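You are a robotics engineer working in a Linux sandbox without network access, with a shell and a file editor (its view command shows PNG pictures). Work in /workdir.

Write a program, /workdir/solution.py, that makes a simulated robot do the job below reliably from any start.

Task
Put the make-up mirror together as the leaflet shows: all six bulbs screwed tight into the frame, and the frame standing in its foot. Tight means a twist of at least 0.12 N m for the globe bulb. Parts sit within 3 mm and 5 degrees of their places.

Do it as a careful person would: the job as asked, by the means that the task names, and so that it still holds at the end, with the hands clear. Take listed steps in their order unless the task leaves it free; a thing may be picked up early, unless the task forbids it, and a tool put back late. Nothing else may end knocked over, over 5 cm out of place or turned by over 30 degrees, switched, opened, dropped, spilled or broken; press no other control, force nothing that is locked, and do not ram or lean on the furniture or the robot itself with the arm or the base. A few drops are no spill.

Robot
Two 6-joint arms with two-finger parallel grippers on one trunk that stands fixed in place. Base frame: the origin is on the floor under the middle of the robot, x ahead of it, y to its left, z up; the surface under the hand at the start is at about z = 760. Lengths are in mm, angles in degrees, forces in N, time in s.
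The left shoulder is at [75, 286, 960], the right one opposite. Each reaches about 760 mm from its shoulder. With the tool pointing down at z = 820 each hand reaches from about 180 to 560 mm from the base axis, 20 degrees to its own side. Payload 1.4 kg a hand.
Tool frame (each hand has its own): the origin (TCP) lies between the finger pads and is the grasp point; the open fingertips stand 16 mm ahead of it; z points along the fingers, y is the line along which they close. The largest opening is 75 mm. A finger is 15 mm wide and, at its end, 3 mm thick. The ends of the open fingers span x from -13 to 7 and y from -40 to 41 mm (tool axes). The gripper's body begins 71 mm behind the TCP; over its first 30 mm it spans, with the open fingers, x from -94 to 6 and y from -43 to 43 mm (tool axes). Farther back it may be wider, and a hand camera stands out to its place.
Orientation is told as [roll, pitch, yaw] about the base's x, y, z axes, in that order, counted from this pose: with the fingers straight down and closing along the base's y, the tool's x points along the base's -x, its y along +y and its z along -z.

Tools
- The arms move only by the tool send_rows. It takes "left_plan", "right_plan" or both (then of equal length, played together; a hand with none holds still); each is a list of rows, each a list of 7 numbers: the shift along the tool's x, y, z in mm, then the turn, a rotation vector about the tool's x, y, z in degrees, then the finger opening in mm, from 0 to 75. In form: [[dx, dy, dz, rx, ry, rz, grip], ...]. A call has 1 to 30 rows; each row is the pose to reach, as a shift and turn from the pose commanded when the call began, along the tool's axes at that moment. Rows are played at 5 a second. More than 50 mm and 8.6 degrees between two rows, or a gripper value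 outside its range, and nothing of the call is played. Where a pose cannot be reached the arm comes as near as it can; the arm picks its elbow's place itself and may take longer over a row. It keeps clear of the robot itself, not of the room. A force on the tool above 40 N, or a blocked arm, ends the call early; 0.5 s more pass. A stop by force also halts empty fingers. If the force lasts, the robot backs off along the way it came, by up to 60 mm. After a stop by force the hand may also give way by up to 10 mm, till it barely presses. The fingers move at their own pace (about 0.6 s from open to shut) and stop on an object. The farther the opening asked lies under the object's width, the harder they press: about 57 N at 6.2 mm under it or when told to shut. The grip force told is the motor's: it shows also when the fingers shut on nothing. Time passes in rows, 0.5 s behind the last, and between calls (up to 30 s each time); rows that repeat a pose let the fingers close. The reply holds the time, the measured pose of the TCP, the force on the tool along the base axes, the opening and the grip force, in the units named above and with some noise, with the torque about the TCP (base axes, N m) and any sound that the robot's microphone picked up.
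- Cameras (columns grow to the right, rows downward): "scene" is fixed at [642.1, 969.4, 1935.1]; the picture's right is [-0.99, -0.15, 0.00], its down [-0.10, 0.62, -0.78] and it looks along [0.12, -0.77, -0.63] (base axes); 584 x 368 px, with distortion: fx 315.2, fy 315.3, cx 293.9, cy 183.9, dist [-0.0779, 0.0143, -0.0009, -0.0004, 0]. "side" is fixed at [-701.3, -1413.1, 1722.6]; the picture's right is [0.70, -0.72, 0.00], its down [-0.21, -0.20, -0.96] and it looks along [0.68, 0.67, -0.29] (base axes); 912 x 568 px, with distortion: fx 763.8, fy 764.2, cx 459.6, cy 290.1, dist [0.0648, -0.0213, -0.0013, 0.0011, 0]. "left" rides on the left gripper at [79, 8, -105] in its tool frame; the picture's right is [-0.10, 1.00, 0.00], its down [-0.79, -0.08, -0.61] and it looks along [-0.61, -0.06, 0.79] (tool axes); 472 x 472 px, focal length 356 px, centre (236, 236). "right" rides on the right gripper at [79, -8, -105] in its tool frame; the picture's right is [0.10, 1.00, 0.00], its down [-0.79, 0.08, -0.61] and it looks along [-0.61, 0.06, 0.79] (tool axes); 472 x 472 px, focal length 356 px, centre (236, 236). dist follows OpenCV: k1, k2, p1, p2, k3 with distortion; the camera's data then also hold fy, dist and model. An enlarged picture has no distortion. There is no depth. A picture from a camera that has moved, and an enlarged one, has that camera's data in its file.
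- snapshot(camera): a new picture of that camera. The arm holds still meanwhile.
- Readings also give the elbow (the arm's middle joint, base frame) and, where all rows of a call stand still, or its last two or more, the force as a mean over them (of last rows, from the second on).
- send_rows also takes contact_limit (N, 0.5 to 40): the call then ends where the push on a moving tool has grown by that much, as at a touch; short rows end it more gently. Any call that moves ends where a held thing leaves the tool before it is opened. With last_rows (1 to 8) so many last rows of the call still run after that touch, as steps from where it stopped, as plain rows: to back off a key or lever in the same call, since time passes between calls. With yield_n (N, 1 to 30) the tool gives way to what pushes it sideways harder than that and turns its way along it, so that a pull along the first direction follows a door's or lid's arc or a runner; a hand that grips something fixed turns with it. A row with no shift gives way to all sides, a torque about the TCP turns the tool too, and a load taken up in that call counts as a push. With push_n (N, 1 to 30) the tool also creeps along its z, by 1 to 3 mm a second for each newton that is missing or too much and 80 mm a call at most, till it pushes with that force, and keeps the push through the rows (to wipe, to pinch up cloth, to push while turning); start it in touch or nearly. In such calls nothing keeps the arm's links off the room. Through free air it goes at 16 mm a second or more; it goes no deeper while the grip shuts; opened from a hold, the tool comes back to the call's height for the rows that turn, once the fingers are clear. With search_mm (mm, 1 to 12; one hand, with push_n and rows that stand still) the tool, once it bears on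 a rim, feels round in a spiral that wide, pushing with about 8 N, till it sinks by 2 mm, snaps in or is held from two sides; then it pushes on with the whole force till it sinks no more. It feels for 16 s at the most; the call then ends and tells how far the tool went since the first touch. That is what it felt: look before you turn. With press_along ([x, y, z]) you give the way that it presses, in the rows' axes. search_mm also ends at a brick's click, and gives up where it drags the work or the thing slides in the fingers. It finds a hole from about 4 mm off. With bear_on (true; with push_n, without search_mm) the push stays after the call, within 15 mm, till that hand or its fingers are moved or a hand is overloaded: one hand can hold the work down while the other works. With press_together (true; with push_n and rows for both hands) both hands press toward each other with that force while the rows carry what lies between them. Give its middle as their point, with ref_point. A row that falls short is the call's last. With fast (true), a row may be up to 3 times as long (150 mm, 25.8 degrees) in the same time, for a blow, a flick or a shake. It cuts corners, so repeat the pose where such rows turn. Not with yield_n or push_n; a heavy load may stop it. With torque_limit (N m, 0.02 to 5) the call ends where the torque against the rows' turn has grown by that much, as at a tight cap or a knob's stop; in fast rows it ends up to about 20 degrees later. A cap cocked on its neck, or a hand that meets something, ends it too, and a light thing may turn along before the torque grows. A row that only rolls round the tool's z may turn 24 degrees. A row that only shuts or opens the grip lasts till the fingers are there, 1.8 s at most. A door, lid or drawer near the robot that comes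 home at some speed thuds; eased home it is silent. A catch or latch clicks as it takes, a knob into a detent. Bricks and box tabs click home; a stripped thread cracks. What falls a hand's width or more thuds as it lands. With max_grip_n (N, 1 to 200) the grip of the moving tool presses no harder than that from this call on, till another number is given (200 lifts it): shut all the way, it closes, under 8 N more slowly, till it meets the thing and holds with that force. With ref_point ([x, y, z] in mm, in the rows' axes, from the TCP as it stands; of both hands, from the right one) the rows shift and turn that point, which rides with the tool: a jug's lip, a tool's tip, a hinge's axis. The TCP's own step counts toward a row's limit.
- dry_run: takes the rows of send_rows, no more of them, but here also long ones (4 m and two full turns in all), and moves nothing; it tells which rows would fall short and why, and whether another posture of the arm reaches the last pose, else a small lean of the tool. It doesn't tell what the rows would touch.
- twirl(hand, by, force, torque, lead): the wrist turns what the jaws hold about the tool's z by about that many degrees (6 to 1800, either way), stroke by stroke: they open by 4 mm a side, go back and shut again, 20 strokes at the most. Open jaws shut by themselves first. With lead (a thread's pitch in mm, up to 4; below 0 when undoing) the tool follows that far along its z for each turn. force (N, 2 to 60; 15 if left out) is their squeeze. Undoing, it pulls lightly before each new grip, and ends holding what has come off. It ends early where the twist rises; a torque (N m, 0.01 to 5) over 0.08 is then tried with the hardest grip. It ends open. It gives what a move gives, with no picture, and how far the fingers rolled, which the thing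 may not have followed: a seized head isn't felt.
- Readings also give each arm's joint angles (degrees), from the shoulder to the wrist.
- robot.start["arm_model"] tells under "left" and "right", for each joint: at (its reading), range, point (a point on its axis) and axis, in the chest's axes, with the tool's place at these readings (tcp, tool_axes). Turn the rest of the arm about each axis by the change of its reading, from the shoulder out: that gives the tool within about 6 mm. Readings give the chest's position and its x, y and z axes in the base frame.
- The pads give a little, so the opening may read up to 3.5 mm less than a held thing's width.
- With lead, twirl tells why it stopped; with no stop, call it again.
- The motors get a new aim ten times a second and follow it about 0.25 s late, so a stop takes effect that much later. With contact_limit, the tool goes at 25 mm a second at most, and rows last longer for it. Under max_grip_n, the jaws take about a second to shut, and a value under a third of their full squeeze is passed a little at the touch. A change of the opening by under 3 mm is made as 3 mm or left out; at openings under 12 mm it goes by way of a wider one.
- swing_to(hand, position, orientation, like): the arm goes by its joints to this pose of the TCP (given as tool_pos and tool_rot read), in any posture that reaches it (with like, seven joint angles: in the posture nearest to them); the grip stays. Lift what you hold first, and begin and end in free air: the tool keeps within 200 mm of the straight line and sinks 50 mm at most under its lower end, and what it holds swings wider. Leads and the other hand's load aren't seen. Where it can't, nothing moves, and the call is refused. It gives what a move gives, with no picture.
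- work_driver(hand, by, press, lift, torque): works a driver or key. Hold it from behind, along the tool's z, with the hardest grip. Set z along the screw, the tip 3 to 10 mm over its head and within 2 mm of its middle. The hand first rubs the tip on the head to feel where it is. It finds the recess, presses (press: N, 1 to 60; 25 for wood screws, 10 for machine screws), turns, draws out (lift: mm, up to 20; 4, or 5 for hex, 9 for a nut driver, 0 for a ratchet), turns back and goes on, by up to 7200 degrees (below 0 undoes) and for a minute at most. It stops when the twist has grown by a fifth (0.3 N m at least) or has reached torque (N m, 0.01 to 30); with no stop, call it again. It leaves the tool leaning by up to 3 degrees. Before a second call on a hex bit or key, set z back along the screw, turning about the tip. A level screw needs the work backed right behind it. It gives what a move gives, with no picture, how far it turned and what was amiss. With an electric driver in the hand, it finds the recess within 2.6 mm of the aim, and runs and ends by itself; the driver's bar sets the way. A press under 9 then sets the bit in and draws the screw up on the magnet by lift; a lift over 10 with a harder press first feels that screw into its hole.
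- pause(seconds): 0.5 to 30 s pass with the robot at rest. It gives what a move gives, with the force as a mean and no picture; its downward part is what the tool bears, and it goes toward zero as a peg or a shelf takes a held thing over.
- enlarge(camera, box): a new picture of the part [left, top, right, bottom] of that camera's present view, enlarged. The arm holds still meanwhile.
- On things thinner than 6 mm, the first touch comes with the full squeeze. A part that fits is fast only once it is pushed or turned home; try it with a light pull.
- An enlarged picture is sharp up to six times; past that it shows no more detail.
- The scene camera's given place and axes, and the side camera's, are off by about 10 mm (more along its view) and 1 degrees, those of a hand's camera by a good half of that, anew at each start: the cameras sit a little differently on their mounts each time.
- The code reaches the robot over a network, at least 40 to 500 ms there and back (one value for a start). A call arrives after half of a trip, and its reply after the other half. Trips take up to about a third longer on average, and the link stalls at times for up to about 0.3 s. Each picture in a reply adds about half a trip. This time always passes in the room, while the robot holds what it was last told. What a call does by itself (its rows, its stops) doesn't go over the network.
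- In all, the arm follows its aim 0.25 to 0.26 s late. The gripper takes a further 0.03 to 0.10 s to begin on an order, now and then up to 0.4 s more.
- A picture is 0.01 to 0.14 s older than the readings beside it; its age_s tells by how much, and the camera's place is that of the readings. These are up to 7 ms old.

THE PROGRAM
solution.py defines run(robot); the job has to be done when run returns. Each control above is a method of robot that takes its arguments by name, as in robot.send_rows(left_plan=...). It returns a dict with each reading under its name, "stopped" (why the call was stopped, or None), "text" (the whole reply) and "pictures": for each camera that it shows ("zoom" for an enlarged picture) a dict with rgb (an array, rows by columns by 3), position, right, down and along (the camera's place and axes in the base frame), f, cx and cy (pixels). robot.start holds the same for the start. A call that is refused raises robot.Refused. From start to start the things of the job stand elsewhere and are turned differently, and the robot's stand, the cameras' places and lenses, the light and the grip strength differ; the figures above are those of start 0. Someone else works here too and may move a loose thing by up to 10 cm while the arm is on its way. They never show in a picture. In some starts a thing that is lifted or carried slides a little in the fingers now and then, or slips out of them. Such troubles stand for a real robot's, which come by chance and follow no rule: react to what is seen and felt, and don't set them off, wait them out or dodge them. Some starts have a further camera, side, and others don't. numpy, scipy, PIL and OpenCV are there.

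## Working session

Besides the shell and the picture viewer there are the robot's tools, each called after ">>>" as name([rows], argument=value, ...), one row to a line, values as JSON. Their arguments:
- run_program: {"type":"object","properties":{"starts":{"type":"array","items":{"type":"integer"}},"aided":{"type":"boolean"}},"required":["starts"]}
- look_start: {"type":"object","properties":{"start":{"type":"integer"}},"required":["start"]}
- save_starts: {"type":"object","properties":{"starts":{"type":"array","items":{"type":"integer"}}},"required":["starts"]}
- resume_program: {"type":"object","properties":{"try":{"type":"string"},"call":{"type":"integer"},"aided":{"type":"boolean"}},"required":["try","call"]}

Start 0 reads:
time_s: 0.0
left_tool_pos: [262.2, 71.9, 996.7]
left_tool_rot: [-0.7, 0.1, -0.4]
left_ft_force: [0.5, 0.1, -0.2]
left_moment: [0.01, -0.03, -0.02]
left_opening: 74.9
left_grasp_force: 0.0
left_joint angles: [42.6, 13.7, 0.0, 85.4, 80.4, 89.4, 42.2]
left_elbow: [121.1, 244.1, 1216.7]
right_tool_pos: [297.8, -150.2, 995.3]
right_tool_rot: [0.5, 0.0, 0.0]
right_ft_force: [0.4, 0.0, 0.6]
right_moment: [0.04, -0.01, 0.02]
right_opening: 74.9
right_grasp_force: 0.0
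right_joint angles: [27.8, 10.1, 0.0, 90.1, 79.6, 89.5, 27.7]
right_elbow: [119.1, -269.2, 1220.0]
chest position: [0.1, -0.0, 960.0]
chest axes: [[1.0, -0.0002, 0.0], [0.0002, 1.0, 0.0], [0.0, 0.0, 1.0]]
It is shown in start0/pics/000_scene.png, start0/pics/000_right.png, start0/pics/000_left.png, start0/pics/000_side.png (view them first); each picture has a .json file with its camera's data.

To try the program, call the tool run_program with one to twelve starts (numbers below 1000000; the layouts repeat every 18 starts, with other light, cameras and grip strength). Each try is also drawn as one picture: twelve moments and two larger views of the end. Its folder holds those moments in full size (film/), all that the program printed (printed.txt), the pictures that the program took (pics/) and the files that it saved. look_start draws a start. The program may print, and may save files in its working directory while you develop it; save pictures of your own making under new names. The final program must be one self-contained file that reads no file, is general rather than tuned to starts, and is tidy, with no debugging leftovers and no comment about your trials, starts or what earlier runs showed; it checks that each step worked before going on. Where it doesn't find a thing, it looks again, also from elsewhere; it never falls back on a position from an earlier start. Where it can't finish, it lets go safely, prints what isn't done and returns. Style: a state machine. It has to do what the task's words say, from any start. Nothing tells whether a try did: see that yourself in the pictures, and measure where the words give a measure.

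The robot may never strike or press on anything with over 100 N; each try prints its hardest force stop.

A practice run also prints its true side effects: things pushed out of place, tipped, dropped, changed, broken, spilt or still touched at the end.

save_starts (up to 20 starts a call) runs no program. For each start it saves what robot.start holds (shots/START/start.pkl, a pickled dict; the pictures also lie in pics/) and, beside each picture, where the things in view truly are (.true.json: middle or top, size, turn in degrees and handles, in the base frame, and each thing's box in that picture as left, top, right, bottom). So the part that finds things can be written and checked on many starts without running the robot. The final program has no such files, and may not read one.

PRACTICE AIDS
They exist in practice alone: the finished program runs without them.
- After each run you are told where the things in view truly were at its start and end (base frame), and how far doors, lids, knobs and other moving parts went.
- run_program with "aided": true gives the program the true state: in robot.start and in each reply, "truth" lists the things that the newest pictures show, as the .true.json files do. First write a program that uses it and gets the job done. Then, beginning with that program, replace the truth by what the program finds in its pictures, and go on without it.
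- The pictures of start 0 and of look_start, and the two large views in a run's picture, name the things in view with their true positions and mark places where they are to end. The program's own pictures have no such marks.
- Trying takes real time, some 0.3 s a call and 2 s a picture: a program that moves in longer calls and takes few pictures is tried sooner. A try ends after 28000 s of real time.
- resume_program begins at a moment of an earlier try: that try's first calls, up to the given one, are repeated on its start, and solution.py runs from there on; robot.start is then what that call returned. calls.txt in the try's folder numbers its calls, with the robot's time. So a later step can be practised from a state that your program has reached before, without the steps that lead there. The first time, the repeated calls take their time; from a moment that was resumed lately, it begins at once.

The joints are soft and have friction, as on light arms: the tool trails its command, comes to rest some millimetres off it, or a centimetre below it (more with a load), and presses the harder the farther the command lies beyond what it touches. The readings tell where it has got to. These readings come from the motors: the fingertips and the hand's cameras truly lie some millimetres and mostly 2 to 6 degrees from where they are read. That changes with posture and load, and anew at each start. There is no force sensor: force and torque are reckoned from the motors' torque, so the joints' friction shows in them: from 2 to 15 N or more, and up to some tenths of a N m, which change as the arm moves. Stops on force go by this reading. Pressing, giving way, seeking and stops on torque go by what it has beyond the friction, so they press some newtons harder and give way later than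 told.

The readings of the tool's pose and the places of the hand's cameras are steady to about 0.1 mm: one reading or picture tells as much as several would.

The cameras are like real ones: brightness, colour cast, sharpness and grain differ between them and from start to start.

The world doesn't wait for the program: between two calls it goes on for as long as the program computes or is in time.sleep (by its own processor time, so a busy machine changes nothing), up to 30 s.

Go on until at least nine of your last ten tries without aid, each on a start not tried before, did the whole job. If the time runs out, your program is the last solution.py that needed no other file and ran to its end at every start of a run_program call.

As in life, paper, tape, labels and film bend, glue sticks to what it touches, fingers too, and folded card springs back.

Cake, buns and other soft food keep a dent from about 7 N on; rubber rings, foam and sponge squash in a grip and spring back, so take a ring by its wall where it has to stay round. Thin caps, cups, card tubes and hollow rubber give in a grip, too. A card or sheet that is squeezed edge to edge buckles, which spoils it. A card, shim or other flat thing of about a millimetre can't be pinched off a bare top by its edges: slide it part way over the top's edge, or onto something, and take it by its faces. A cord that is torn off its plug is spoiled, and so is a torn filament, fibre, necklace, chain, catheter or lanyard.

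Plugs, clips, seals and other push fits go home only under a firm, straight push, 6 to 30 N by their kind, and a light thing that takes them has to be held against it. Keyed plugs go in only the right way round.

```bash
cd /workdir; ls -laR . | head -100; nproc; free -g; python3 -c "import cv2, numpy, scipy, PIL; print(cv2.__version__, numpy.__version__, scipy.__version__, PIL.__version__)"; python3 --version; pip list 2>/dev/null
```

```text
.:
total 16
drwxr-xr-x  4 agent agent 4096 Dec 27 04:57 .
drwxr-xr-x 22 root  root  4096 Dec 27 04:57 ..
drwxr-xr-x  2 agent agent 4096 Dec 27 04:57 pics
drwxr-xr-x  3 agent agent 4096 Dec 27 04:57 start0

./pics:
total 8
drwxr-xr-x 2 agent agent 4096 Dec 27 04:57 .
drwxr-xr-x 4 agent agent 4096 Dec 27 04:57 ..

./start0:
total 12
drwxr-xr-x 3 agent agent 4096 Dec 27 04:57 .
drwxr-xr-x 4 agent agent 4096 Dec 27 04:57 ..
drwxr-xr-x 2 agent agent 4096 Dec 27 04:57 pics

./start0/pics:
total 1580
drwxr-xr-x 2 agent agent   4096 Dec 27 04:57 .
drwxr-xr-x 3 agent agent   4096 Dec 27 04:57 ..
-rw-r--r-- 1 agent agent    197 Jan  1  1970 000_left.json
-rw-r--r-- 1 agent agent 268998 Jan  1  1970 000_left.png
-rw-r--r-- 1 agent agent    196 Jan  1  1970 000_right.json
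-rw-r--r-- 1 agent agent 340437 Jan  1  1970 000_right.png
-rw-r--r-- 1 agent agent    275 Jan  1  1970 000_scene.json
-rw-r--r-- 1 agent agent 309004 Jan  1  1970 000_scene.png
-rw-r--r-- 1 agent agent    278 Jan  1  1970 000_side.json
-rw-r--r-- 1 agent agent 665001 Jan  1  1970 000_side.png
2
               total        used        free      shared  buff/cache   available
Mem:               3           0           3           0           0           3
Swap:              0           0           0
4.12.0 2.3.5 1.16.1 12.3.0
Python 3.13.15
```

View /workdir/start0/pics/000_scene.png

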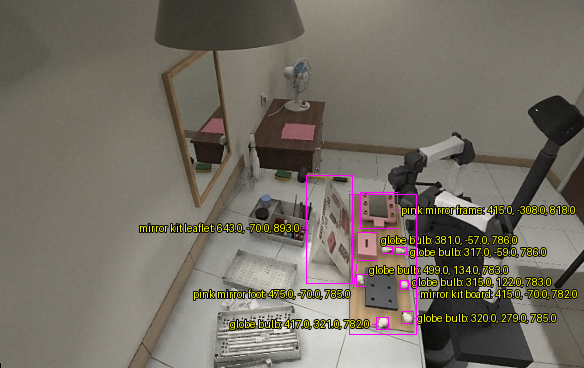

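View /workdir/start0/pics/000_right.png

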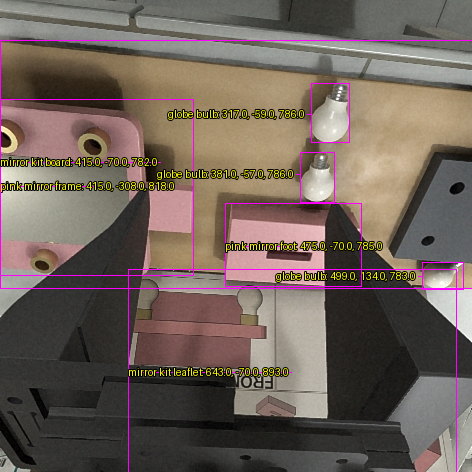

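View /workdir/start0/pics/000_left.png

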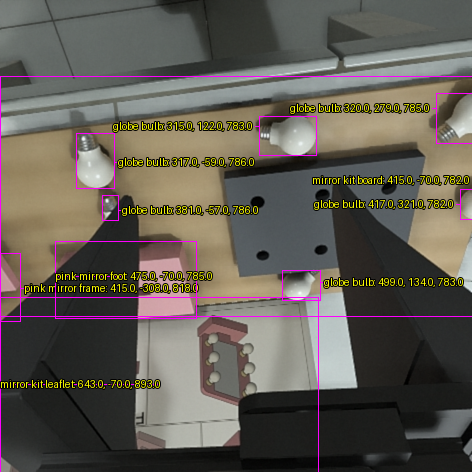

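View /workdir/start0/pics/000_side.png

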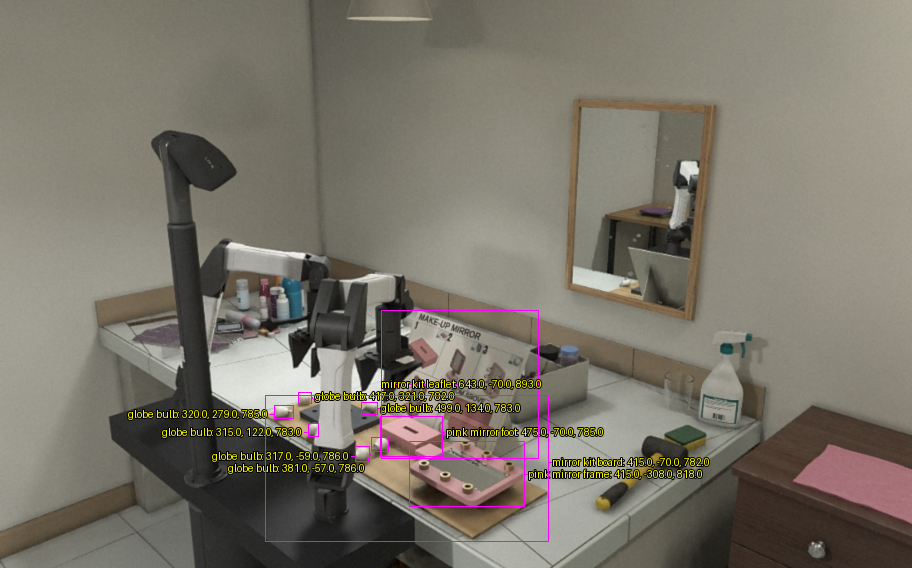

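>>> save_starts(starts=[0,1,2,3,4,5,6,7,8,9,10,11,12,13,14,15,16,17])

```text
shots/0: start.pkl, pics/000_scene.true.json, pics/000_right.true.json, pics/000_left.true.json, pics/000_side.true.json
shots/1: start.pkl, pics/000_scene.true.json, pics/000_right.true.json, pics/000_left.true.json, pics/000_side.true.json
shots/2: start.pkl, pics/000_scene.true.json, pics/000_right.true.json, pics/000_left.true.json, pics/000_side.true.json
shots/3: start.pkl, pics/000_scene.true.json, pics/000_right.true.json, pics/000_left.true.json, pics/000_side.true.json
shots/4: start.pkl, pics/000_scene.true.json, pics/000_right.true.json, pics/000_left.true.json, pics/000_side.true.json
shots/5: start.pkl, pics/000_scene.true.json, pics/000_right.true.json, pics/000_left.true.json, pics/000_side.true.json
shots/6: start.pkl, pics/000_scene.true.json, pics/000_right.true.json, pics/000_left.true.json, pics/000_side.true.json
shots/7: start.pkl, pics/000_scene.true.json, pics/000_right.true.json, pics/000_left.true.json, pics/000_side.true.json
shots/8: start.pkl, pics/000_scene.true.json, pics/000_right.true.json, pics/000_left.true.json, pics/000_side.true.json
shots/9: start.pkl, pics/000_scene.true.json, pics/000_right.true.json, pics/000_left.true.json, pics/000_side.true.json
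shots/10: start.pkl, pics/000_scene.true.json, pics/000_right.true.json, pics/000_left.true.json, pics/000_side.true.json
shots/11: start.pkl, pics/000_scene.true.json, pics/000_right.true.json, pics/000_left.true.json, pics/000_side.true.json
shots/12: start.pkl, pics/000_scene.true.json, pics/000_right.true.json, pics/000_left.true.json, pics/000_side.true.json
shots/13: start.pkl, pics/000_scene.true.json, pics/000_right.true.json, pics/000_left.true.json, pics/000_side.true.json
shots/14: start.pkl, pics/000_scene.true.json, pics/000_right.true.json, pics/000_left.true.json, pics/000_side.true.json
shots/15: start.pkl, pics/000_scene.true.json, pics/000_right.true.json, pics/000_left.true.json, pics/000_side.true.json
shots/16: start.pkl, pics/000_scene.true.json, pics/000_right.true.json, pics/000_left.true.json, pics/000_side.true.json
shots/17: start.pkl, pics/000_scene.true.json, pics/000_right.true.json, pics/000_left.true.json, pics/000_side.true.json
```

```bash
cd /workdir; cat start0/pics/*.json; ls -R shots | head -40
```

```text
{"position": [182.1, 82.2, 1100.2], "right": [0.1039, 0.9945, -0.0127], "down": [0.7872, -0.0744, 0.6122], "along": [0.6079, -0.0736, -0.7906], "f": 356.1, "cx": 236.0, "cy": 236.0, "age_s": 0.025}{"position": [219.3, -159.0, 1099.7], "right": [-0.0977, 0.9951, 0.0092], "down": [0.787, 0.0716, 0.6127], "along": [0.6092, 0.0672, -0.7902], "f": 356.1, "cx": 236.0, "cy": 236.0, "age_s": 0.037}{"position": [642.1, 969.4, 1935.1], "right": [-0.9881, -0.1539, 0.0], "down": [-0.0964, 0.6188, -0.7796], "along": [0.12, -0.7703, -0.6263], "f": 315.2, "cx": 293.9, "cy": 183.9, "fy": 315.3, "dist": [-0.0779, 0.0143, -0.0009, -0.0004, 0], "model": "radial", "age_s": 0.103}{"position": [-701.3, -1413.1, 1722.6], "right": [0.6988, -0.7153, 0.0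], "down": [-0.2088, -0.2039, -0.9565], "along": [0.6842, 0.6684, -0.2918], "f": 763.8, "cx": 459.6, "cy": 290.1, "fy": 764.2, "dist": [0.0648, -0.0213, -0.0013, 0.0011, 0], "model": "radial", "age_s": 0.058}shots:
0
1
10
11
12
13
14
15
16
17
2
3
4
5
6
7
8
9

shots/0:
pics
start.pkl

shots/0/pics:
000_left.json
000_left.png
000_left.true.json
000_right.json
000_right.png
000_right.true.json
000_scene.json
000_scene.png
000_scene.true.json
000_side.json
000_side.png
000_side.true.json

shots/1:
pics
```

```bash
cd /workdir; cat shots/0/pics/000_scene.true.json; echo; python3 -c "
import pickle, numpy as np
d=pickle.load(open('shots/0/start.pkl','rb'))
def show(d,ind=0):
    for k,v in d.items():
        if isinstance(v,dict):
            print(' '*ind+str(k)+':'); show(v,ind+2)
        elif isinstance(v,np.ndarray) and v.size>20: print(' '*ind+str(k),v.shape,v.dtype)
        else: print(' '*ind+str(k),repr(v)[:2500])
show(d)
"
```

```text
{"time_s": 0.0, "things": [{"name": "pink mirror frame", "centre": [415.0, -308.0, 818.0], "size": [180.0, 255.0, 29.0], "yaw": 180.0, "tilt": 0, "foot_top_z": [804.0, 833.0], "box": [360, 192, 397, 228]}, {"name": "globe bulb", "centre": [417.0, 321.0, 782.0], "size": [34.0, 34.0, 51.0], "yaw": 10.0, "tilt": 68, "foot_top_z": [754.0, 811.0], "box": [376, 317, 388, 329]}, {"name": "globe bulb", "centre": [315.0, 122.0, 783.0], "size": [34.0, 34.0, 51.0], "yaw": -58.0, "tilt": 70, "foot_top_z": [755.0, 811.0], "box": [400, 280, 408, 289]}, {"name": "globe bulb", "centre": [320.0, 279.0, 785.0], "size": [34.0, 34.0, 51.0], "yaw": 38.0, "tilt": 90, "foot_top_z": [765.0, 806.0], "box": [401, 311, 413, 323]}, {"name": "globe bulb", "centre": [499.0, 134.0, 783.0], "size": [34.0, 34.0, 51.0], "yaw": 52.0, "tilt": 70, "foot_top_z": [752.0, 814.0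], "box": [356, 274, 365, 286]}, {"name": "globe bulb", "centre": [381.0, -57.0, 786.0], "size": [34.0, 34.0, 51.0], "yaw": 96.0, "tilt": 90, "foot_top_z": [763.0, 808.0], "box": [381, 246, 392, 253]}, {"name": "globe bulb", "centre": [317.0, -59.0, 786.0], "size": [34.0, 34.0, 51.0], "yaw": -93.0, "tilt": 90, "foot_top_z": [765.0, 807.0], "box": [395, 247, 406, 254]}, {"name": "mirror kit board", "centre": [415.0, -70.0, 782.0], "size": [800.0, 250.0, 44.0], "yaw": -90.0, "tilt": 0, "foot_top_z": [760.0, 804.0], "box": [349, 194, 416, 334]}, {"name": "pink mirror foot", "centre": [475.0, -70.0, 785.0], "size": [140.0, 90.0, 32.0], "yaw": -90.0, "tilt": 0, "foot_top_z": [769.0, 801.0], "box": [357, 232, 377, 260]}, {"name": "mirror kit leaflet", "centre": [643.0, -70.0, 893.0], "size": [420.0, 193.0, 265.0], "yaw": -90.0, "tilt": 0, "foot_top_z": [760.0, 1025.0], "box": [306, 175, 352, 283]}]}
stopped None
text 'time_s: 0.0\nleft_tool_pos: [262.2, 71.9, 996.7]\nleft_tool_rot: [-0.7, 0.1, -0.4]\nleft_ft_force: [0.5, 0.1, -0.2]\nleft_moment: [0.01, -0.03, -0.02]\nleft_opening: 74.9\nleft_grasp_force: 0.0\nleft_joint angles: [42.6, 13.7, 0.0, 85.4, 80.4, 89.4, 42.2]\nleft_elbow: [121.1, 244.1, 1216.7]\nright_tool_pos: [297.8, -150.2, 995.3]\nright_tool_rot: [0.5, 0.0, 0.0]\nright_ft_force: [0.4, 0.0, 0.6]\nright_moment: [0.04, -0.01, 0.02]\nright_opening: 74.9\nright_grasp_force: 0.0\nright_joint angles: [27.8, 10.1, 0.0, 90.1, 79.6, 89.5, 27.7]\nright_elbow: [119.1, -269.2, 1220.0]\nchest position: [0.1, -0.0, 960.0]\nchest axes: [[1.0, -0.0002, 0.0], [0.0002, 1.0, 0.0], [0.0, 0.0, 1.0]]'
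time_s 0.0
left_tool_pos [262.2, 71.9, 996.7]
left_tool_rot [-0.7, 0.1, -0.4]
left_ft_force [0.5, 0.1, -0.2]
left_moment [0.01, -0.03, -0.02]
left_opening 74.9
left_grasp_force 0.0
left_joint angles [42.6, 13.7, 0.0, 85.4, 80.4, 89.4, 42.2]
left_elbow [121.1, 244.1, 1216.7]
right_tool_pos [297.8, -150.2, 995.3]
right_tool_rot [0.5, 0.0, 0.0]
right_ft_force [0.4, 0.0, 0.6]
right_moment [0.04, -0.01, 0.02]
right_opening 74.9
right_grasp_force 0.0
right_joint angles [27.8, 10.1, 0.0, 90.1, 79.6, 89.5, 27.7]
right_elbow [119.1, -269.2, 1220.0]
chest position [0.1, -0.0, 960.0]
chest axes [[1.0, -0.0002, 0.0], [0.0002, 1.0, 0.0], [0.0, 0.0, 1.0]]
pictures:
  scene:
    position array([ 642.1,  969.4, 1935.1])
    right array([-0.9881, -0.1539,  0.    ])
    down array([-0.0964,  0.6188, -0.7796])
    along array([ 0.12  , -0.7703, -0.6263])
    f 315.2
    cx 293.9
    cy 183.9
    fy 315.3
    dist array([-0.0779,  0.0143, -0.0009, -0.0004,  0.    ])
    model 'radial'
    age_s 0.103
    rgb (368, 584, 3) uint8
  right:
    position array([ 219.3, -159. , 1099.7])
    right array([-0.0977,  0.9951,  0.0092])
    down array([0.787 , 0.0716, 0.6127])
    along array([ 0.6092,  0.0672, -0.7902])
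    f 356.1
    cx 236.0
    cy 236.0
    age_s 0.037
    rgb (472, 472, 3) uint8
  left:
    position array([ 182.1,   82.2, 1100.2])
    right array([ 0.1039,  0.9945, -0.0127])
    down array([ 0.7872, -0.0744,  0.6122])
    along array([ 0.6079, -0.0736, -0.7906])
    f 356.1
    cx 236.0
    cy 236.0
    age_s 0.025
    rgb (472, 472, 3) uint8
  side:
    position array([ -701.3, -1413.1,  1722.6])
    right array([ 0.6988, -0.7153,  0.    ])
    down array([-0.2088, -0.2039, -0.9565])
    along array([ 0.6842,  0.6684, -0.2918])
    f 763.8
    cx 459.6
    cy 290.1
    fy 764.2
    dist array([ 0.0648, -0.0213, -0.0013,  0.0011,  0.    ])
    model 'radial'
    age_s 0.058
    rgb (568, 912, 3) uint8
arm_model:
  left:
    at [42.58, 13.68, 0.0, 85.43, 80.45, 89.42, 42.21]
    range [[-148.0, 173.0], [-88.0, 118.0], [0.0, 0.0], [2.0, 175.0], [-88.0, 88.0], [2.0, 178.0], [-118.0, 118.0]]
    point [[60.0, 300.0, -40.9], [74.7, 286.4, 0.0], [74.7, 286.4, 0.0], [120.7, 244.2, 256.5], [305.8, 74.1, 277.0], [335.3, 47.0, 203.3], [306.2, 73.3, 167.7]]
    axis [[0.0, 0.0, -1.0], [0.6767, 0.7363, 0.0], [0.0, 0.0, 0.0], [0.6767, 0.7363, 0.0], [0.6767, 0.7363, 0.0], [0.7363, -0.6767, 0.0077], [0.0011, 0.0126, 0.9999]]
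    slides [False, False, False, False, False, False, False]
    tcp [262.0, 71.9, 36.7]
    tool_axes [[-1.0, 0.0065, 0.0011], [0.0065, 0.9999, -0.0126], [-0.0011, -0.0126, -0.9999]]
  right:
    at [27.76, 10.13, 0.0, 90.05, 79.57, 89.51, 27.71]
    range [[-148.0, 173.0], [-88.0, 118.0], [0.0, 0.0], [2.0, 175.0], [-88.0, 88.0], [2.0, 178.0], [-118.0, 118.0]]
    point [[60.0, -300.0, -40.9], [77.7, -290.7, 0.0], [77.7, -290.7, 0.0], [118.8, -269.0, 259.9], [341.5, -151.8, 275.6], [376.8, -133.3, 201.8], [341.8, -151.3, 166.3]]
    axis [[0.0, 0.0, 1.0], [-0.4657, 0.8849, 0.0], [0.0, 0.0, 0.0], [-0.4657, 0.8849, 0.0], [-0.4657, 0.8849, 0.0], [-0.8849, -0.4657, -0.0044], [-0.0001, 0.0096, -1.0]]
    slides [False, False, False, False, False, False, False]
    tcp [297.8, -150.1, 35.4]
    tool_axes [[-1.0, -0.0008, 0.0001], [-0.0008, 1.0, 0.0096], [-0.0001, 0.0096, -1.0]]
```

```bash
cd /workdir; python3 -c "
import json,pickle
for s in range(18):
    d=pickle.load(open(f'shots/{s}/start.pkl','rb'))
    print('=== ',s, list(d['pictures']), d['left_tool_pos'],d['right_tool_pos'],d['chest position'], d['pictures']['scene']['position'], d['pictures']['left']['f'],d['pictures']['left']['rgb'].shape,d['pictures']['scene']['rgb'].shape)
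    seen={}
    for c in d['pictures']:
        for t in json.load(open(f'shots/{s}/pics/000_{c}.true.json'))['things']:
            seen[(t['name'],tuple(t['centre']))]=t
    for k,t in sorted(seen.items()):
        print('   ',t['name'],t['centre'],t['size'],t['yaw'],t['tilt'],t['foot_top_z'], {a:b for a,b in t.items() if a not in ('name','centre','size','yaw','tilt','foot_top_z','box')})
"
```

```text
===  0 ['scene', 'right', 'left', 'side'] [262.2, 71.9, 996.7] [297.8, -150.2, 995.3] [0.1, -0.0, 960.0] [ 642.1  969.4 1935.1] 356.1 (472, 472, 3) (368, 584, 3)
    globe bulb [315.0, 122.0, 783.0] [34.0, 34.0, 51.0] -58.0 70 [755.0, 811.0] {}
    globe bulb [317.0, -59.0, 786.0] [34.0, 34.0, 51.0] -93.0 90 [765.0, 807.0] {}
    globe bulb [320.0, 279.0, 785.0] [34.0, 34.0, 51.0] 38.0 90 [765.0, 806.0] {}
    globe bulb [381.0, -57.0, 786.0] [34.0, 34.0, 51.0] 96.0 90 [763.0, 808.0] {}
    globe bulb [417.0, 321.0, 782.0] [34.0, 34.0, 51.0] 10.0 68 [754.0, 811.0] {}
    globe bulb [499.0, 134.0, 783.0] [34.0, 34.0, 51.0] 52.0 70 [752.0, 814.0] {}
    mirror kit board [415.0, -70.0, 782.0] [800.0, 250.0, 44.0] -90.0 0 [760.0, 804.0] {}
    mirror kit leaflet [643.0, -70.0, 893.0] [420.0, 193.0, 265.0] -90.0 0 [760.0, 1025.0] {}
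    pink mirror foot [475.0, -70.0, 785.0] [140.0, 90.0, 32.0] -90.0 0 [769.0, 801.0] {}
    pink mirror frame [415.0, -308.0, 818.0] [180.0, 255.0, 29.0] 180.0 0 [804.0, 833.0] {}
===  1 ['scene', 'right', 'left', 'side'] [282.3, 177.4, 995.6] [256.8, -89.9, 996.1] [-0.2, -0.1, 959.9] [ 589.6 -456.3 2330.7] 356.1 (472, 472, 3) (368, 584, 3)
    globe bulb [357.0, 102.0, 783.0] [34.0, 34.0, 51.0] -78.0 70 [755.0, 811.0] {}
    globe bulb [378.0, 31.0, 786.0] [34.0, 34.0, 51.0] -14.0 90 [765.0, 806.0] {}
    globe bulb [436.0, 370.0, 783.0] [34.0, 34.0, 51.0] 168.0 70 [755.0, 811.0] {}
    globe bulb [450.0, -1.0, 786.0] [34.0, 34.0, 51.0] -77.0 90 [765.0, 807.0] {}
    globe bulb [546.0, 335.0, 789.0] [34.0, 34.0, 51.0] -28.0 108 [761.0, 816.0] {}
    globe bulb [558.0, 180.0, 783.0] [34.0, 34.0, 51.0] 67.0 70 [756.0, 811.0] {}
    mirror kit board [465.0, 30.0, 782.0] [800.0, 250.0, 44.0] -90.0 0 [760.0, 804.0] {}
    pink mirror foot [525.0, 30.0, 785.0] [140.0, 90.0, 32.0] -90.0 0 [769.0, 801.0] {}
    pink mirror frame [465.0, -208.0, 818.0] [180.0, 255.0, 29.0] -180.0 0 [804.0, 833.0] {}
===  2 ['scene', 'right', 'left', 'side'] [322.9, 227.9, 996.1] [270.4, -38.6, 996.0] [-0.0, -0.0, 959.9] [ 591.5 -878.6 2011.8] 356.1 (472, 472, 3) (368, 584, 3)
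    globe bulb [400.0, 176.0, 785.0] [34.0, 34.0, 51.0] 44.0 90 [765.0, 806.0] {}
    globe bulb [404.0, 41.0, 783.0] [34.0, 34.0, 51.0] -90.0 70 [755.0, 811.0] {}
    globe bulb [427.0, 316.0, 785.0] [34.0, 34.0, 51.0] -50.0 90 [765.0, 806.0] {}
    globe bulb [460.0, 130.0, 786.0] [34.0, 34.0, 51.0] 111.0 90 [764.0, 808.0] {}
    globe bulb [477.0, 58.0, 786.0] [34.0, 34.0, 51.0] -58.0 90 [765.0, 806.0] {}
    globe bulb [500.0, 386.0, 783.0] [34.0, 34.0, 51.0] 53.0 70 [755.0, 811.0] {}
    mirror kit board [515.0, 30.0, 782.0] [800.0, 250.0, 44.0] -90.0 0 [760.0, 804.0] {}
    pink mirror foot [575.0, 30.0, 785.0] [140.0, 90.0, 32.0] -90.0 0 [769.0, 801.0] {}
    pink mirror frame [515.0, -208.0, 818.0] [180.0, 255.0, 29.0] 180.0 0 [804.0, 833.0] {}
===  3 ['scene', 'right', 'left', 'side'] [328.3, 222.7, 995.8] [275.4, -439.0, 992.8] [0.1, -0.1, 960.0] [1151.   983.2 1812.3] 356.1 (472, 472, 3) (368, 584, 3)
    globe bulb [397.0, 262.0, 786.0] [34.0, 34.0, 51.0] -136.0 90 [767.0, 805.0] {}
    globe bulb [401.0, 206.0, 782.0] [34.0, 34.0, 51.0] 135.0 68 [754.0, 811.0] {}
    globe bulb [404.0, 143.0, 786.0] [34.0, 34.0, 51.0] 98.0 90 [763.0, 808.0] {}
    globe bulb [437.0, 73.0, 786.0] [34.0, 34.0, 51.0] 96.0 90 [767.0, 805.0] {}
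    globe bulb [455.0, -84.0, 786.0] [34.0, 34.0, 51.0] 95.0 90 [765.0, 807.0] {}
    globe bulb [558.0, 357.0, 783.0] [34.0, 34.0, 51.0] 19.0 70 [755.0, 811.0] {}
    mirror kit board [515.0, -20.0, 782.0] [800.0, 250.0, 44.0] -90.0 0 [760.0, 804.0] {}
    pink mirror foot [575.0, -20.0, 785.0] [140.0, 90.0, 32.0] -90.0 0 [769.0, 801.0] {}
    pink mirror frame [515.0, -258.0, 818.0] [180.0, 255.0, 29.0] 180.0 0 [804.0, 833.0] {}
===  4 ['scene', 'right', 'left', 'side'] [284.5, 178.2, 995.4] [260.0, -84.9, 995.2] [0.0, -0.2, 959.9] [1059.4 -826.8 2042.5] 356.1 (472, 472, 3) (368, 584, 3)
    globe bulb [398.0, 42.0, 786.0] [34.0, 34.0, 51.0] -23.0 90 [763.0, 809.0] {}
    globe bulb [400.0, 295.0, 785.0] [34.0, 34.0, 51.0] -78.0 90 [765.0, 806.0] {}
    globe bulb [409.0, 159.0, 786.0] [34.0, 34.0, 51.0] 76.0 90 [765.0, 807.0] {}
    globe bulb [445.0, 398.0, 783.0] [34.0, 34.0, 51.0] 57.0 70 [755.0, 811.0] {}
    globe bulb [574.0, 365.0, 783.0] [34.0, 34.0, 51.0] 4.0 70 [755.0, 811.0] {}
    globe bulb [618.0, 157.0, 783.0] [34.0, 34.0, 51.0] -5.0 70 [756.0, 811.0] {}
    mirror kit board [515.0, 30.0, 782.0] [800.0, 250.0, 44.0] -90.0 0 [760.0, 804.0] {}
    pink mirror foot [575.0, 30.0, 785.0] [140.0, 90.0, 32.0] -90.0 0 [769.0, 801.0] {}
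    pink mirror frame [515.0, -208.0, 818.0] [180.0, 255.0, 29.0] -180.0 0 [804.0, 833.0] {}
===  5 ['scene', 'right', 'left', 'side'] [279.8, 436.9, 991.7] [298.5, -148.2, 995.9] [-0.1, 0.0, 960.0] [ 839.2 1037.4 1919.4] 356.1 (472, 472, 3) (368, 584, 3)
    globe bulb [351.0, 146.0, 783.0] [34.0, 34.0, 51.0] -58.0 70 [755.0, 811.0] {}
    globe bulb [353.0, 41.0, 786.0] [34.0, 34.0, 51.0] 78.0 90 [762.0, 810.0] {}
    globe bulb [399.0, -39.0, 786.0] [34.0, 34.0, 51.0] -114.0 90 [764.0, 807.0] {}
    globe bulb [401.0, -138.0, 785.0] [34.0, 34.0, 51.0] -38.0 90 [765.0, 806.0] {}
    globe bulb [413.0, 266.0, 783.0] [34.0, 34.0, 51.0] 155.0 70 [757.0, 810.0] {}
    globe bulb [545.0, 75.0, 783.0] [34.0, 34.0, 51.0] -74.0 70 [755.0, 811.0] {}
    mirror kit board [465.0, -120.0, 782.0] [800.0, 250.0, 44.0] -90.0 0 [760.0, 804.0] {}
    mirror kit leaflet [693.0, -120.0, 893.0] [420.0, 193.0, 265.0] -90.0 0 [760.0, 1025.0] {}
    pink mirror foot [525.0, -120.0, 785.0] [140.0, 90.0, 32.0] -90.0 0 [769.0, 801.0] {}
    pink mirror frame [465.0, -358.0, 818.0] [180.0, 255.0, 29.0] 180.0 0 [804.0, 833.0] {}
===  6 ['scene', 'right', 'left', 'side'] [303.3, 140.6, 996.0] [293.5, -159.5, 995.7] [-0.1, -0.2, 960.1] [1133.7 -857.9 1997.8] 356.1 (472, 472, 3) (368, 584, 3)
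    globe bulb [333.0, 159.0, 780.0] [34.0, 34.0, 51.0] -178.0 50 [751.0, 809.0] {}
    globe bulb [375.0, 255.0, 786.0] [34.0, 34.0, 51.0] 25.0 90 [762.0, 809.0] {}
    globe bulb [381.0, 96.0, 783.0] [34.0, 34.0, 51.0] 31.0 70 [755.0, 811.0] {}
    globe bulb [392.0, 352.0, 786.0] [34.0, 34.0, 51.0] -7.0 90 [765.0, 806.0] {}
    globe bulb [417.0, -39.0, 786.0] [34.0, 34.0, 51.0] 137.0 90 [762.0, 809.0] {}
    globe bulb [501.0, 89.0, 786.0] [34.0, 34.0, 51.0] 111.0 90 [767.0, 805.0] {}
    mirror kit board [465.0, -20.0, 782.0] [800.0, 250.0, 44.0] -90.0 0 [760.0, 804.0] {}
    mirror kit leaflet [693.0, -20.0, 893.0] [420.0, 193.0, 265.0] -90.0 0 [760.0, 1025.0] {}
    pink mirror foot [525.0, -20.0, 785.0] [140.0, 90.0, 32.0] -90.0 0 [769.0, 801.0] {}
    pink mirror frame [465.0, -258.0, 818.0] [180.0, 255.0, 29.0] 180.0 0 [804.0, 833.0] {}
===  7 ['scene', 'right', 'left', 'side'] [290.9, 161.6, 995.6] [259.6, -87.2, 995.3] [0.1, 0.0, 960.0] [ 924.4 -755.3 2109.8] 356.1 (472, 472, 3) (368, 584, 3)
    globe bulb [310.0, 90.0, 783.0] [34.0, 34.0, 51.0] -162.0 70 [756.0, 810.0] {}
    globe bulb [311.0, 336.0, 786.0] [34.0, 34.0, 51.0] 112.0 90 [762.0, 809.0] {}
    globe bulb [323.0, 241.0, 783.0] [34.0, 34.0, 51.0] -63.0 70 [755.0, 811.0] {}
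    globe bulb [384.0, 2.0, 786.0] [34.0, 34.0, 51.0] -60.0 90 [768.0, 804.0] {}
    globe bulb [385.0, 403.0, 786.0] [34.0, 34.0, 51.0] 118.0 90 [763.0, 809.0] {}
    globe bulb [495.0, 402.0, 786.0] [34.0, 34.0, 51.0] -141.0 90 [765.0, 807.0] {}
    mirror kit board [415.0, 30.0, 782.0] [800.0, 250.0, 44.0] -90.0 0 [760.0, 804.0] {}
    mirror kit leaflet [643.0, 30.0, 893.0] [420.0, 193.0, 265.0] -90.0 0 [760.0, 1025.0] {}
    pink mirror foot [475.0, 30.0, 785.0] [140.0, 90.0, 32.0] -90.0 0 [769.0, 801.0] {}
    pink mirror frame [415.0, -208.0, 818.0] [180.0, 255.0, 29.0] 180.0 0 [804.0, 833.0] {}
===  8 ['scene', 'right', 'left', 'side'] [260.5, 82.2, 1024.1] [280.0, -181.4, 1026.7] [-0.0, -0.3, 959.8] [ 934.8 -788.9 2168.1] 356.1 (472, 472, 3) (368, 584, 3)
    globe bulb [282.0, 199.0, 780.0] [34.0, 34.0, 51.0] -170.0 51 [751.0, 809.0] {}
    globe bulb [293.0, -99.0, 785.0] [34.0, 34.0, 51.0] -60.0 90 [765.0, 806.0] {}
    globe bulb [328.0, 128.0, 785.0] [34.0, 34.0, 51.0] 9.0 90 [765.0, 806.0] {}
    globe bulb [355.0, -28.0, 786.0] [34.0, 34.0, 51.0] 176.0 90 [762.0, 809.0] {}
    globe bulb [363.0, 37.0, 783.0] [34.0, 34.0, 51.0] -8.0 70 [755.0, 811.0] {}
    globe bulb [459.0, 319.0, 786.0] [34.0, 34.0, 51.0] 29.0 90 [765.0, 806.0] {}
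    mirror kit board [415.0, -70.0, 782.0] [800.0, 250.0, 44.0] -90.0 0 [760.0, 804.0] {}
    mirror kit leaflet [643.0, -70.0, 893.0] [420.0, 193.0, 265.0] -90.0 0 [760.0, 1025.0] {}
    pink mirror foot [475.0, -70.0, 785.0] [140.0, 90.0, 32.0] -90.0 0 [769.0, 801.0] {}
    pink mirror frame [415.0, -308.0, 818.0] [180.0, 255.0, 29.0] 180.0 0 [804.0, 833.0] {}
===  9 ['scene', 'right', 'left', 'side'] [271.3, 450.2, 995.6] [285.3, -172.1, 1032.5] [-0.0, -0.0, 960.0] [ 899.9 1090.8 1860.3] 356.1 (472, 472, 3) (368, 584, 3)
    globe bulb [312.0, -26.0, 785.0] [34.0, 34.0, 51.0] -61.0 90 [765.0, 806.0] {}
    globe bulb [312.0, 133.0, 783.0] [34.0, 34.0, 51.0] -84.0 70 [755.0, 811.0] {}
    globe bulb [326.0, 307.0, 783.0] [34.0, 34.0, 51.0] 62.0 70 [753.0, 813.0] {}
    globe bulb [344.0, 71.0, 786.0] [34.0, 34.0, 51.0] 170.0 90 [763.0, 808.0] {}
    globe bulb [466.0, 340.0, 786.0] [34.0, 34.0, 51.0] -136.0 90 [764.0, 808.0] {}
    globe bulb [491.0, 96.0, 783.0] [34.0, 34.0, 51.0] 50.0 70 [755.0, 811.0] {}
    mirror kit board [415.0, -20.0, 782.0] [800.0, 250.0, 44.0] -90.0 0 [760.0, 804.0] {}
    mirror kit leaflet [643.0, -20.0, 893.0] [420.0, 193.0, 265.0] -90.0 0 [760.0, 1025.0] {}
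    pink mirror foot [475.0, -20.0, 785.0] [140.0, 90.0, 32.0] -90.0 0 [769.0, 801.0] {}
    pink mirror frame [415.0, -258.0, 818.0] [180.0, 255.0, 29.0] 180.0 0 [804.0, 833.0] {}
===  10 ['scene', 'right', 'left', 'side'] [247.2, 482.1, 994.0] [276.9, -443.6, 992.4] [-0.0, -0.0, 960.0] [  28.7    9.1 1477.5] 356.1 (472, 472, 3) (368, 584, 3)
    globe bulb [422.0, 84.0, 774.0] [34.0, 34.0, 51.0] -121.0 70 [746.0, 802.0] {}
    globe bulb [452.0, 229.0, 783.0] [34.0, 34.0, 51.0] 9.0 70 [755.0, 811.0] {}
    globe bulb [469.0, -94.0, 786.0] [34.0, 34.0, 51.0] -114.0 90 [764.0, 808.0] {}
    globe bulb [481.0, 282.0, 786.0] [34.0, 34.0, 51.0] -15.0 90 [768.0, 803.0] {}
    globe bulb [519.0, 362.0, 783.0] [34.0, 34.0, 51.0] 111.0 70 [755.0, 811.0] {}
    globe bulb [631.0, 322.0, 783.0] [34.0, 34.0, 51.0] -30.0 70 [755.0, 811.0] {}
    pink mirror frame [565.0, -258.0, 818.0] [180.0, 255.0, 29.0] -180.0 0 [804.0, 833.0] {}
===  11 ['scene', 'right', 'left', 'side'] [205.3, 518.2, 998.2] [272.5, -4.6, 996.0] [-0.2, 0.1, 960.2] [ 967.3  977.5 2050.8] 356.1 (472, 472, 3) (368, 584, 3)
    globe bulb [299.0, 353.0, 785.0] [34.0, 34.0, 51.0] -98.0 90 [765.0, 806.0] {}
    globe bulb [331.0, 168.0, 785.0] [34.0, 34.0, 51.0] 10.0 90 [765.0, 806.0] {}
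    globe bulb [362.0, 72.0, 786.0] [34.0, 34.0, 51.0] 133.0 90 [765.0, 807.0] {}
    globe bulb [408.0, 398.0, 785.0] [34.0, 34.0, 51.0] -84.0 90 [765.0, 806.0] {}
    globe bulb [498.0, 395.0, 783.0] [34.0, 34.0, 51.0] -99.0 70 [755.0, 811.0] {}
    globe bulb [525.0, 333.0, 783.0] [34.0, 34.0, 51.0] 24.0 70 [757.0, 810.0] {}
    mirror kit board [415.0, 30.0, 782.0] [800.0, 250.0, 44.0] -90.0 0 [760.0, 804.0] {}
    mirror kit leaflet [643.0, 30.0, 893.0] [420.0, 193.0, 265.0] -90.0 0 [760.0, 1025.0] {}
    pink mirror foot [475.0, 30.0, 785.0] [140.0, 90.0, 32.0] -90.0 0 [769.0, 801.0] {}
    pink mirror frame [415.0, -208.0, 818.0] [180.0, 255.0, 29.0] -180.0 0 [804.0, 833.0] {}
===  12 ['scene', 'right', 'left', 'side'] [294.0, 162.1, 995.8] [260.8, -84.0, 995.2] [-0.1, 0.1, 960.0] [ 872.5 -984.1 1928.9] 356.1 (472, 472, 3) (368, 584, 3)
    globe bulb [316.0, 270.0, 783.0] [34.0, 34.0, 51.0] 87.0 70 [755.0, 811.0] {}
    globe bulb [362.0, 70.0, 783.0] [34.0, 34.0, 51.0] -7.0 70 [755.0, 811.0] {}
    globe bulb [365.0, -77.0, 786.0] [34.0, 34.0, 51.0] 48.0 90 [762.0, 810.0] {}
    globe bulb [380.0, -14.0, 786.0] [34.0, 34.0, 51.0] 138.0 90 [764.0, 808.0] {}
    globe bulb [430.0, 94.0, 789.0] [34.0, 34.0, 51.0] -68.0 109 [761.0, 816.0] {}
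    globe bulb [460.0, 364.0, 786.0] [34.0, 34.0, 51.0] 135.0 90 [768.0, 804.0] {}
    mirror kit board [415.0, -20.0, 782.0] [800.0, 250.0, 44.0] -90.0 0 [760.0, 804.0] {}
    mirror kit leaflet [643.0, -20.0, 893.0] [420.0, 193.0, 265.0] -90.0 0 [760.0, 1025.0] {}
    pink mirror foot [475.0, -20.0, 785.0] [140.0, 90.0, 32.0] -90.0 0 [769.0, 801.0] {}
    pink mirror frame [415.0, -257.0, 818.0] [180.0, 255.0, 29.0] 180.0 0 [804.0, 833.0] {}
===  13 ['scene', 'right', 'left', 'side'] [327.3, 222.0, 996.0] [291.7, -414.6, 991.6] [0.0, 0.1, 960.0] [1217.2  -12.3 2329.9] 356.1 (472, 472, 3) (368, 584, 3)
    globe bulb [393.0, 88.0, 786.0] [34.0, 34.0, 51.0] 93.0 90 [764.0, 808.0] {}
    globe bulb [427.0, 194.0, 783.0] [34.0, 34.0, 51.0] -76.0 70 [755.0, 811.0] {}
    globe bulb [430.0, 285.0, 786.0] [34.0, 34.0, 51.0] -16.0 90 [768.0, 803.0] {}
    globe bulb [482.0, 87.0, 785.0] [34.0, 34.0, 51.0] 64.0 90 [765.0, 806.0] {}
    globe bulb [482.0, 380.0, 783.0] [34.0, 34.0, 51.0] 2.0 70 [755.0, 811.0] {}
    globe bulb [504.0, 7.0, 783.0] [34.0, 34.0, 51.0] 37.0 70 [755.0, 811.0] {}
    mirror kit board [515.0, 30.0, 782.0] [800.0, 250.0, 44.0] -90.0 0 [760.0, 804.0] {}
    pink mirror foot [575.0, 30.0, 785.0] [140.0, 90.0, 32.0] -90.0 0 [769.0, 801.0] {}
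    pink mirror frame [515.0, -208.0, 818.0] [180.0, 255.0, 29.0] 180.0 0 [804.0, 833.0] {}
===  14 ['scene', 'right', 'left', 'side'] [322.6, 228.0, 1015.9] [287.8, -421.5, 993.1] [-0.0, -0.2, 960.3] [3.3000e+01 6.0000e-01 1.4814e+03] 356.1 (472, 472, 3) (368, 584, 3)
    globe bulb [405.0, -20.0, 786.0] [34.0, 34.0, 51.0] -90.0 90 [764.0, 807.0] {}
    globe bulb [408.0, 159.0, 783.0] [34.0, 34.0, 51.0] -13.0 70 [755.0, 811.0] {}
    globe bulb [417.0, 303.0, 786.0] [34.0, 34.0, 51.0] -81.0 90 [764.0, 808.0] {}
    globe bulb [481.0, 140.0, 786.0] [34.0, 34.0, 51.0] 106.0 90 [767.0, 805.0] {}
    globe bulb [502.0, 63.0, 783.0] [34.0, 34.0, 51.0] 27.0 70 [755.0, 811.0] {}
    globe bulb [507.0, 379.0, 783.0] [34.0, 34.0, 51.0] 58.0 70 [754.0, 812.0] {}
    mirror kit board [515.0, 30.0, 782.0] [800.0, 250.0, 44.0] -90.0 0 [760.0, 804.0] {}
    pink mirror foot [575.0, 30.0, 785.0] [140.0, 90.0, 32.0] -90.0 0 [769.0, 801.0] {}
    pink mirror frame [515.0, -208.0, 818.0] [180.0, 255.0, 29.0] 180.0 0 [804.0, 833.0] {}
===  15 ['scene', 'right', 'left', 'side'] [273.0, 446.2, 994.3] [307.2, -132.7, 995.8] [-0.1, 0.1, 960.1] [ 669.8 -935.4 2000.8] 356.1 (472, 472, 3) (368, 584, 3)
    globe bulb [413.0, 79.0, 783.0] [34.0, 34.0, 51.0] 107.0 70 [755.0, 811.0] {}
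    globe bulb [421.0, -21.0, 783.0] [34.0, 34.0, 51.0] 65.0 70 [755.0, 811.0] {}
    globe bulb [421.0, 334.0, 786.0] [34.0, 34.0, 51.0] 88.0 90 [764.0, 808.0] {}
    globe bulb [431.0, 196.0, 786.0] [34.0, 34.0, 51.0] -11.0 90 [768.0, 803.0] {}
    globe bulb [481.0, 140.0, 800.0] [34.0, 34.0, 51.0] -171.0 0 [775.0, 825.0] {}
    globe bulb [484.0, -53.0, 785.0] [34.0, 34.0, 51.0] 53.0 90 [765.0, 806.0] {}
    mirror kit board [515.0, -20.0, 782.0] [800.0, 250.0, 44.0] -90.0 0 [760.0, 804.0] {}
    pink mirror foot [575.0, -20.0, 785.0] [140.0, 90.0, 32.0] -90.0 0 [769.0, 801.0] {}
    pink mirror frame [515.0, -258.0, 818.0] [180.0, 255.0, 29.0] 180.0 0 [804.0, 833.0] {}
===  16 ['scene', 'right', 'left', 'side'] [276.1, 441.7, 992.0] [296.6, -155.3, 995.2] [-0.1, 0.0, 960.0] [ 941.4 -849.8 2101.8] 356.1 (472, 472, 3) (368, 584, 3)
    globe bulb [374.0, 97.0, 784.0] [34.0, 34.0, 51.0] 51.0 75 [757.0, 810.0] {}
    globe bulb [377.0, 223.0, 786.0] [34.0, 34.0, 51.0] -52.0 90 [767.0, 804.0] {}
    globe bulb [408.0, -98.0, 786.0] [34.0, 34.0, 51.0] -29.0 90 [763.0, 809.0] {}
    globe bulb [420.0, 42.0, 788.0] [34.0, 34.0, 51.0] -115.0 106 [761.0, 815.0] {}
    globe bulb [469.0, 313.0, 783.0] [34.0, 34.0, 51.0] 117.0 70 [755.0, 811.0] {}
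    globe bulb [565.0, 258.0, 783.0] [34.0, 34.0, 51.0] 27.0 70 [756.0, 811.0] {}
    mirror kit board [465.0, -70.0, 782.0] [800.0, 250.0, 44.0] -90.0 0 [760.0, 804.0] {}
    mirror kit leaflet [693.0, -70.0, 893.0] [420.0, 193.0, 265.0] -90.0 0 [760.0, 1025.0] {}
    pink mirror foot [525.0, -70.0, 785.0] [140.0, 90.0, 32.0] -90.0 0 [769.0, 801.0] {}
    pink mirror frame [465.0, -308.0, 818.0] [180.0, 255.0, 29.0] 180.0 0 [804.0, 833.0] {}
===  17 ['scene', 'right', 'left', 'side'] [284.4, 173.6, 995.6] [266.3, -42.1, 995.8] [0.0, 0.0, 960.1] [1071.9 1315.4 2098.6] 356.1 (472, 472, 3) (368, 584, 3)
    globe bulb [258.0, 38.0, 786.0] [34.0, 34.0, 51.0] -25.0 90 [762.0, 809.0] {}
    globe bulb [275.0, 104.0, 785.0] [34.0, 34.0, 51.0] -1.0 90 [765.0, 806.0] {}
    globe bulb [327.0, 48.0, 785.0] [34.0, 34.0, 51.0] 4.0 90 [765.0, 806.0] {}
    globe bulb [333.0, 104.0, 785.0] [34.0, 34.0, 51.0] 0.0 90 [765.0, 806.0] {}
    globe bulb [336.0, 422.0, 783.0] [34.0, 34.0, 51.0] -9.0 70 [755.0, 811.0] {}
    globe bulb [462.0, 253.0, 783.0] [34.0, 34.0, 51.0] -16.0 70 [755.0, 811.0] {}
    mirror kit board [365.0, 80.0, 782.0] [800.0, 250.0, 44.0] -90.0 0 [760.0, 804.0] {}
    mirror kit leaflet [593.0, 80.0, 893.0] [420.0, 193.0, 265.0] -90.0 0 [760.0, 1025.0] {}
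    pink mirror foot [425.0, 80.0, 785.0] [140.0, 90.0, 32.0] -90.0 0 [769.0, 801.0] {}
    pink mirror frame [365.0, -158.0, 818.0] [180.0, 255.0, 29.0] 180.0 0 [804.0, 833.0] {}
```

```bash
cd /workdir; mkdir -p tmp; python3 -c "
import pickle,numpy as np,cv2
for g in range(3):
    rows=[]
    for s in range(g*6,g*6+6):
        d=pickle.load(open(f'shots/{s}/start.pkl','rb'))
        p=d['pictures']
        ims=[cv2.resize(p[c]['rgb'],(int(p[c]['rgb'].shape[1]*330/p[c]['rgb'].shape[0]),330)) for c in ['right','left','scene']]
        im=np.hstack(ims); im=np.ascontiguousarray(im)
        cv2.putText(im,str(s),(5,25),0,1,(255,255,0),2)
        rows.append(im)
    w=max(r.shape[1] for r in rows)
    rows=[np.pad(r,((0,0),(0,w-r.shape[1]),(0,0))) for r in rows]
    cv2.imwrite(f'tmp/ov{g}.png',np.vstack(rows)[:,:,::-1])
"
```

```text
(no output)
```

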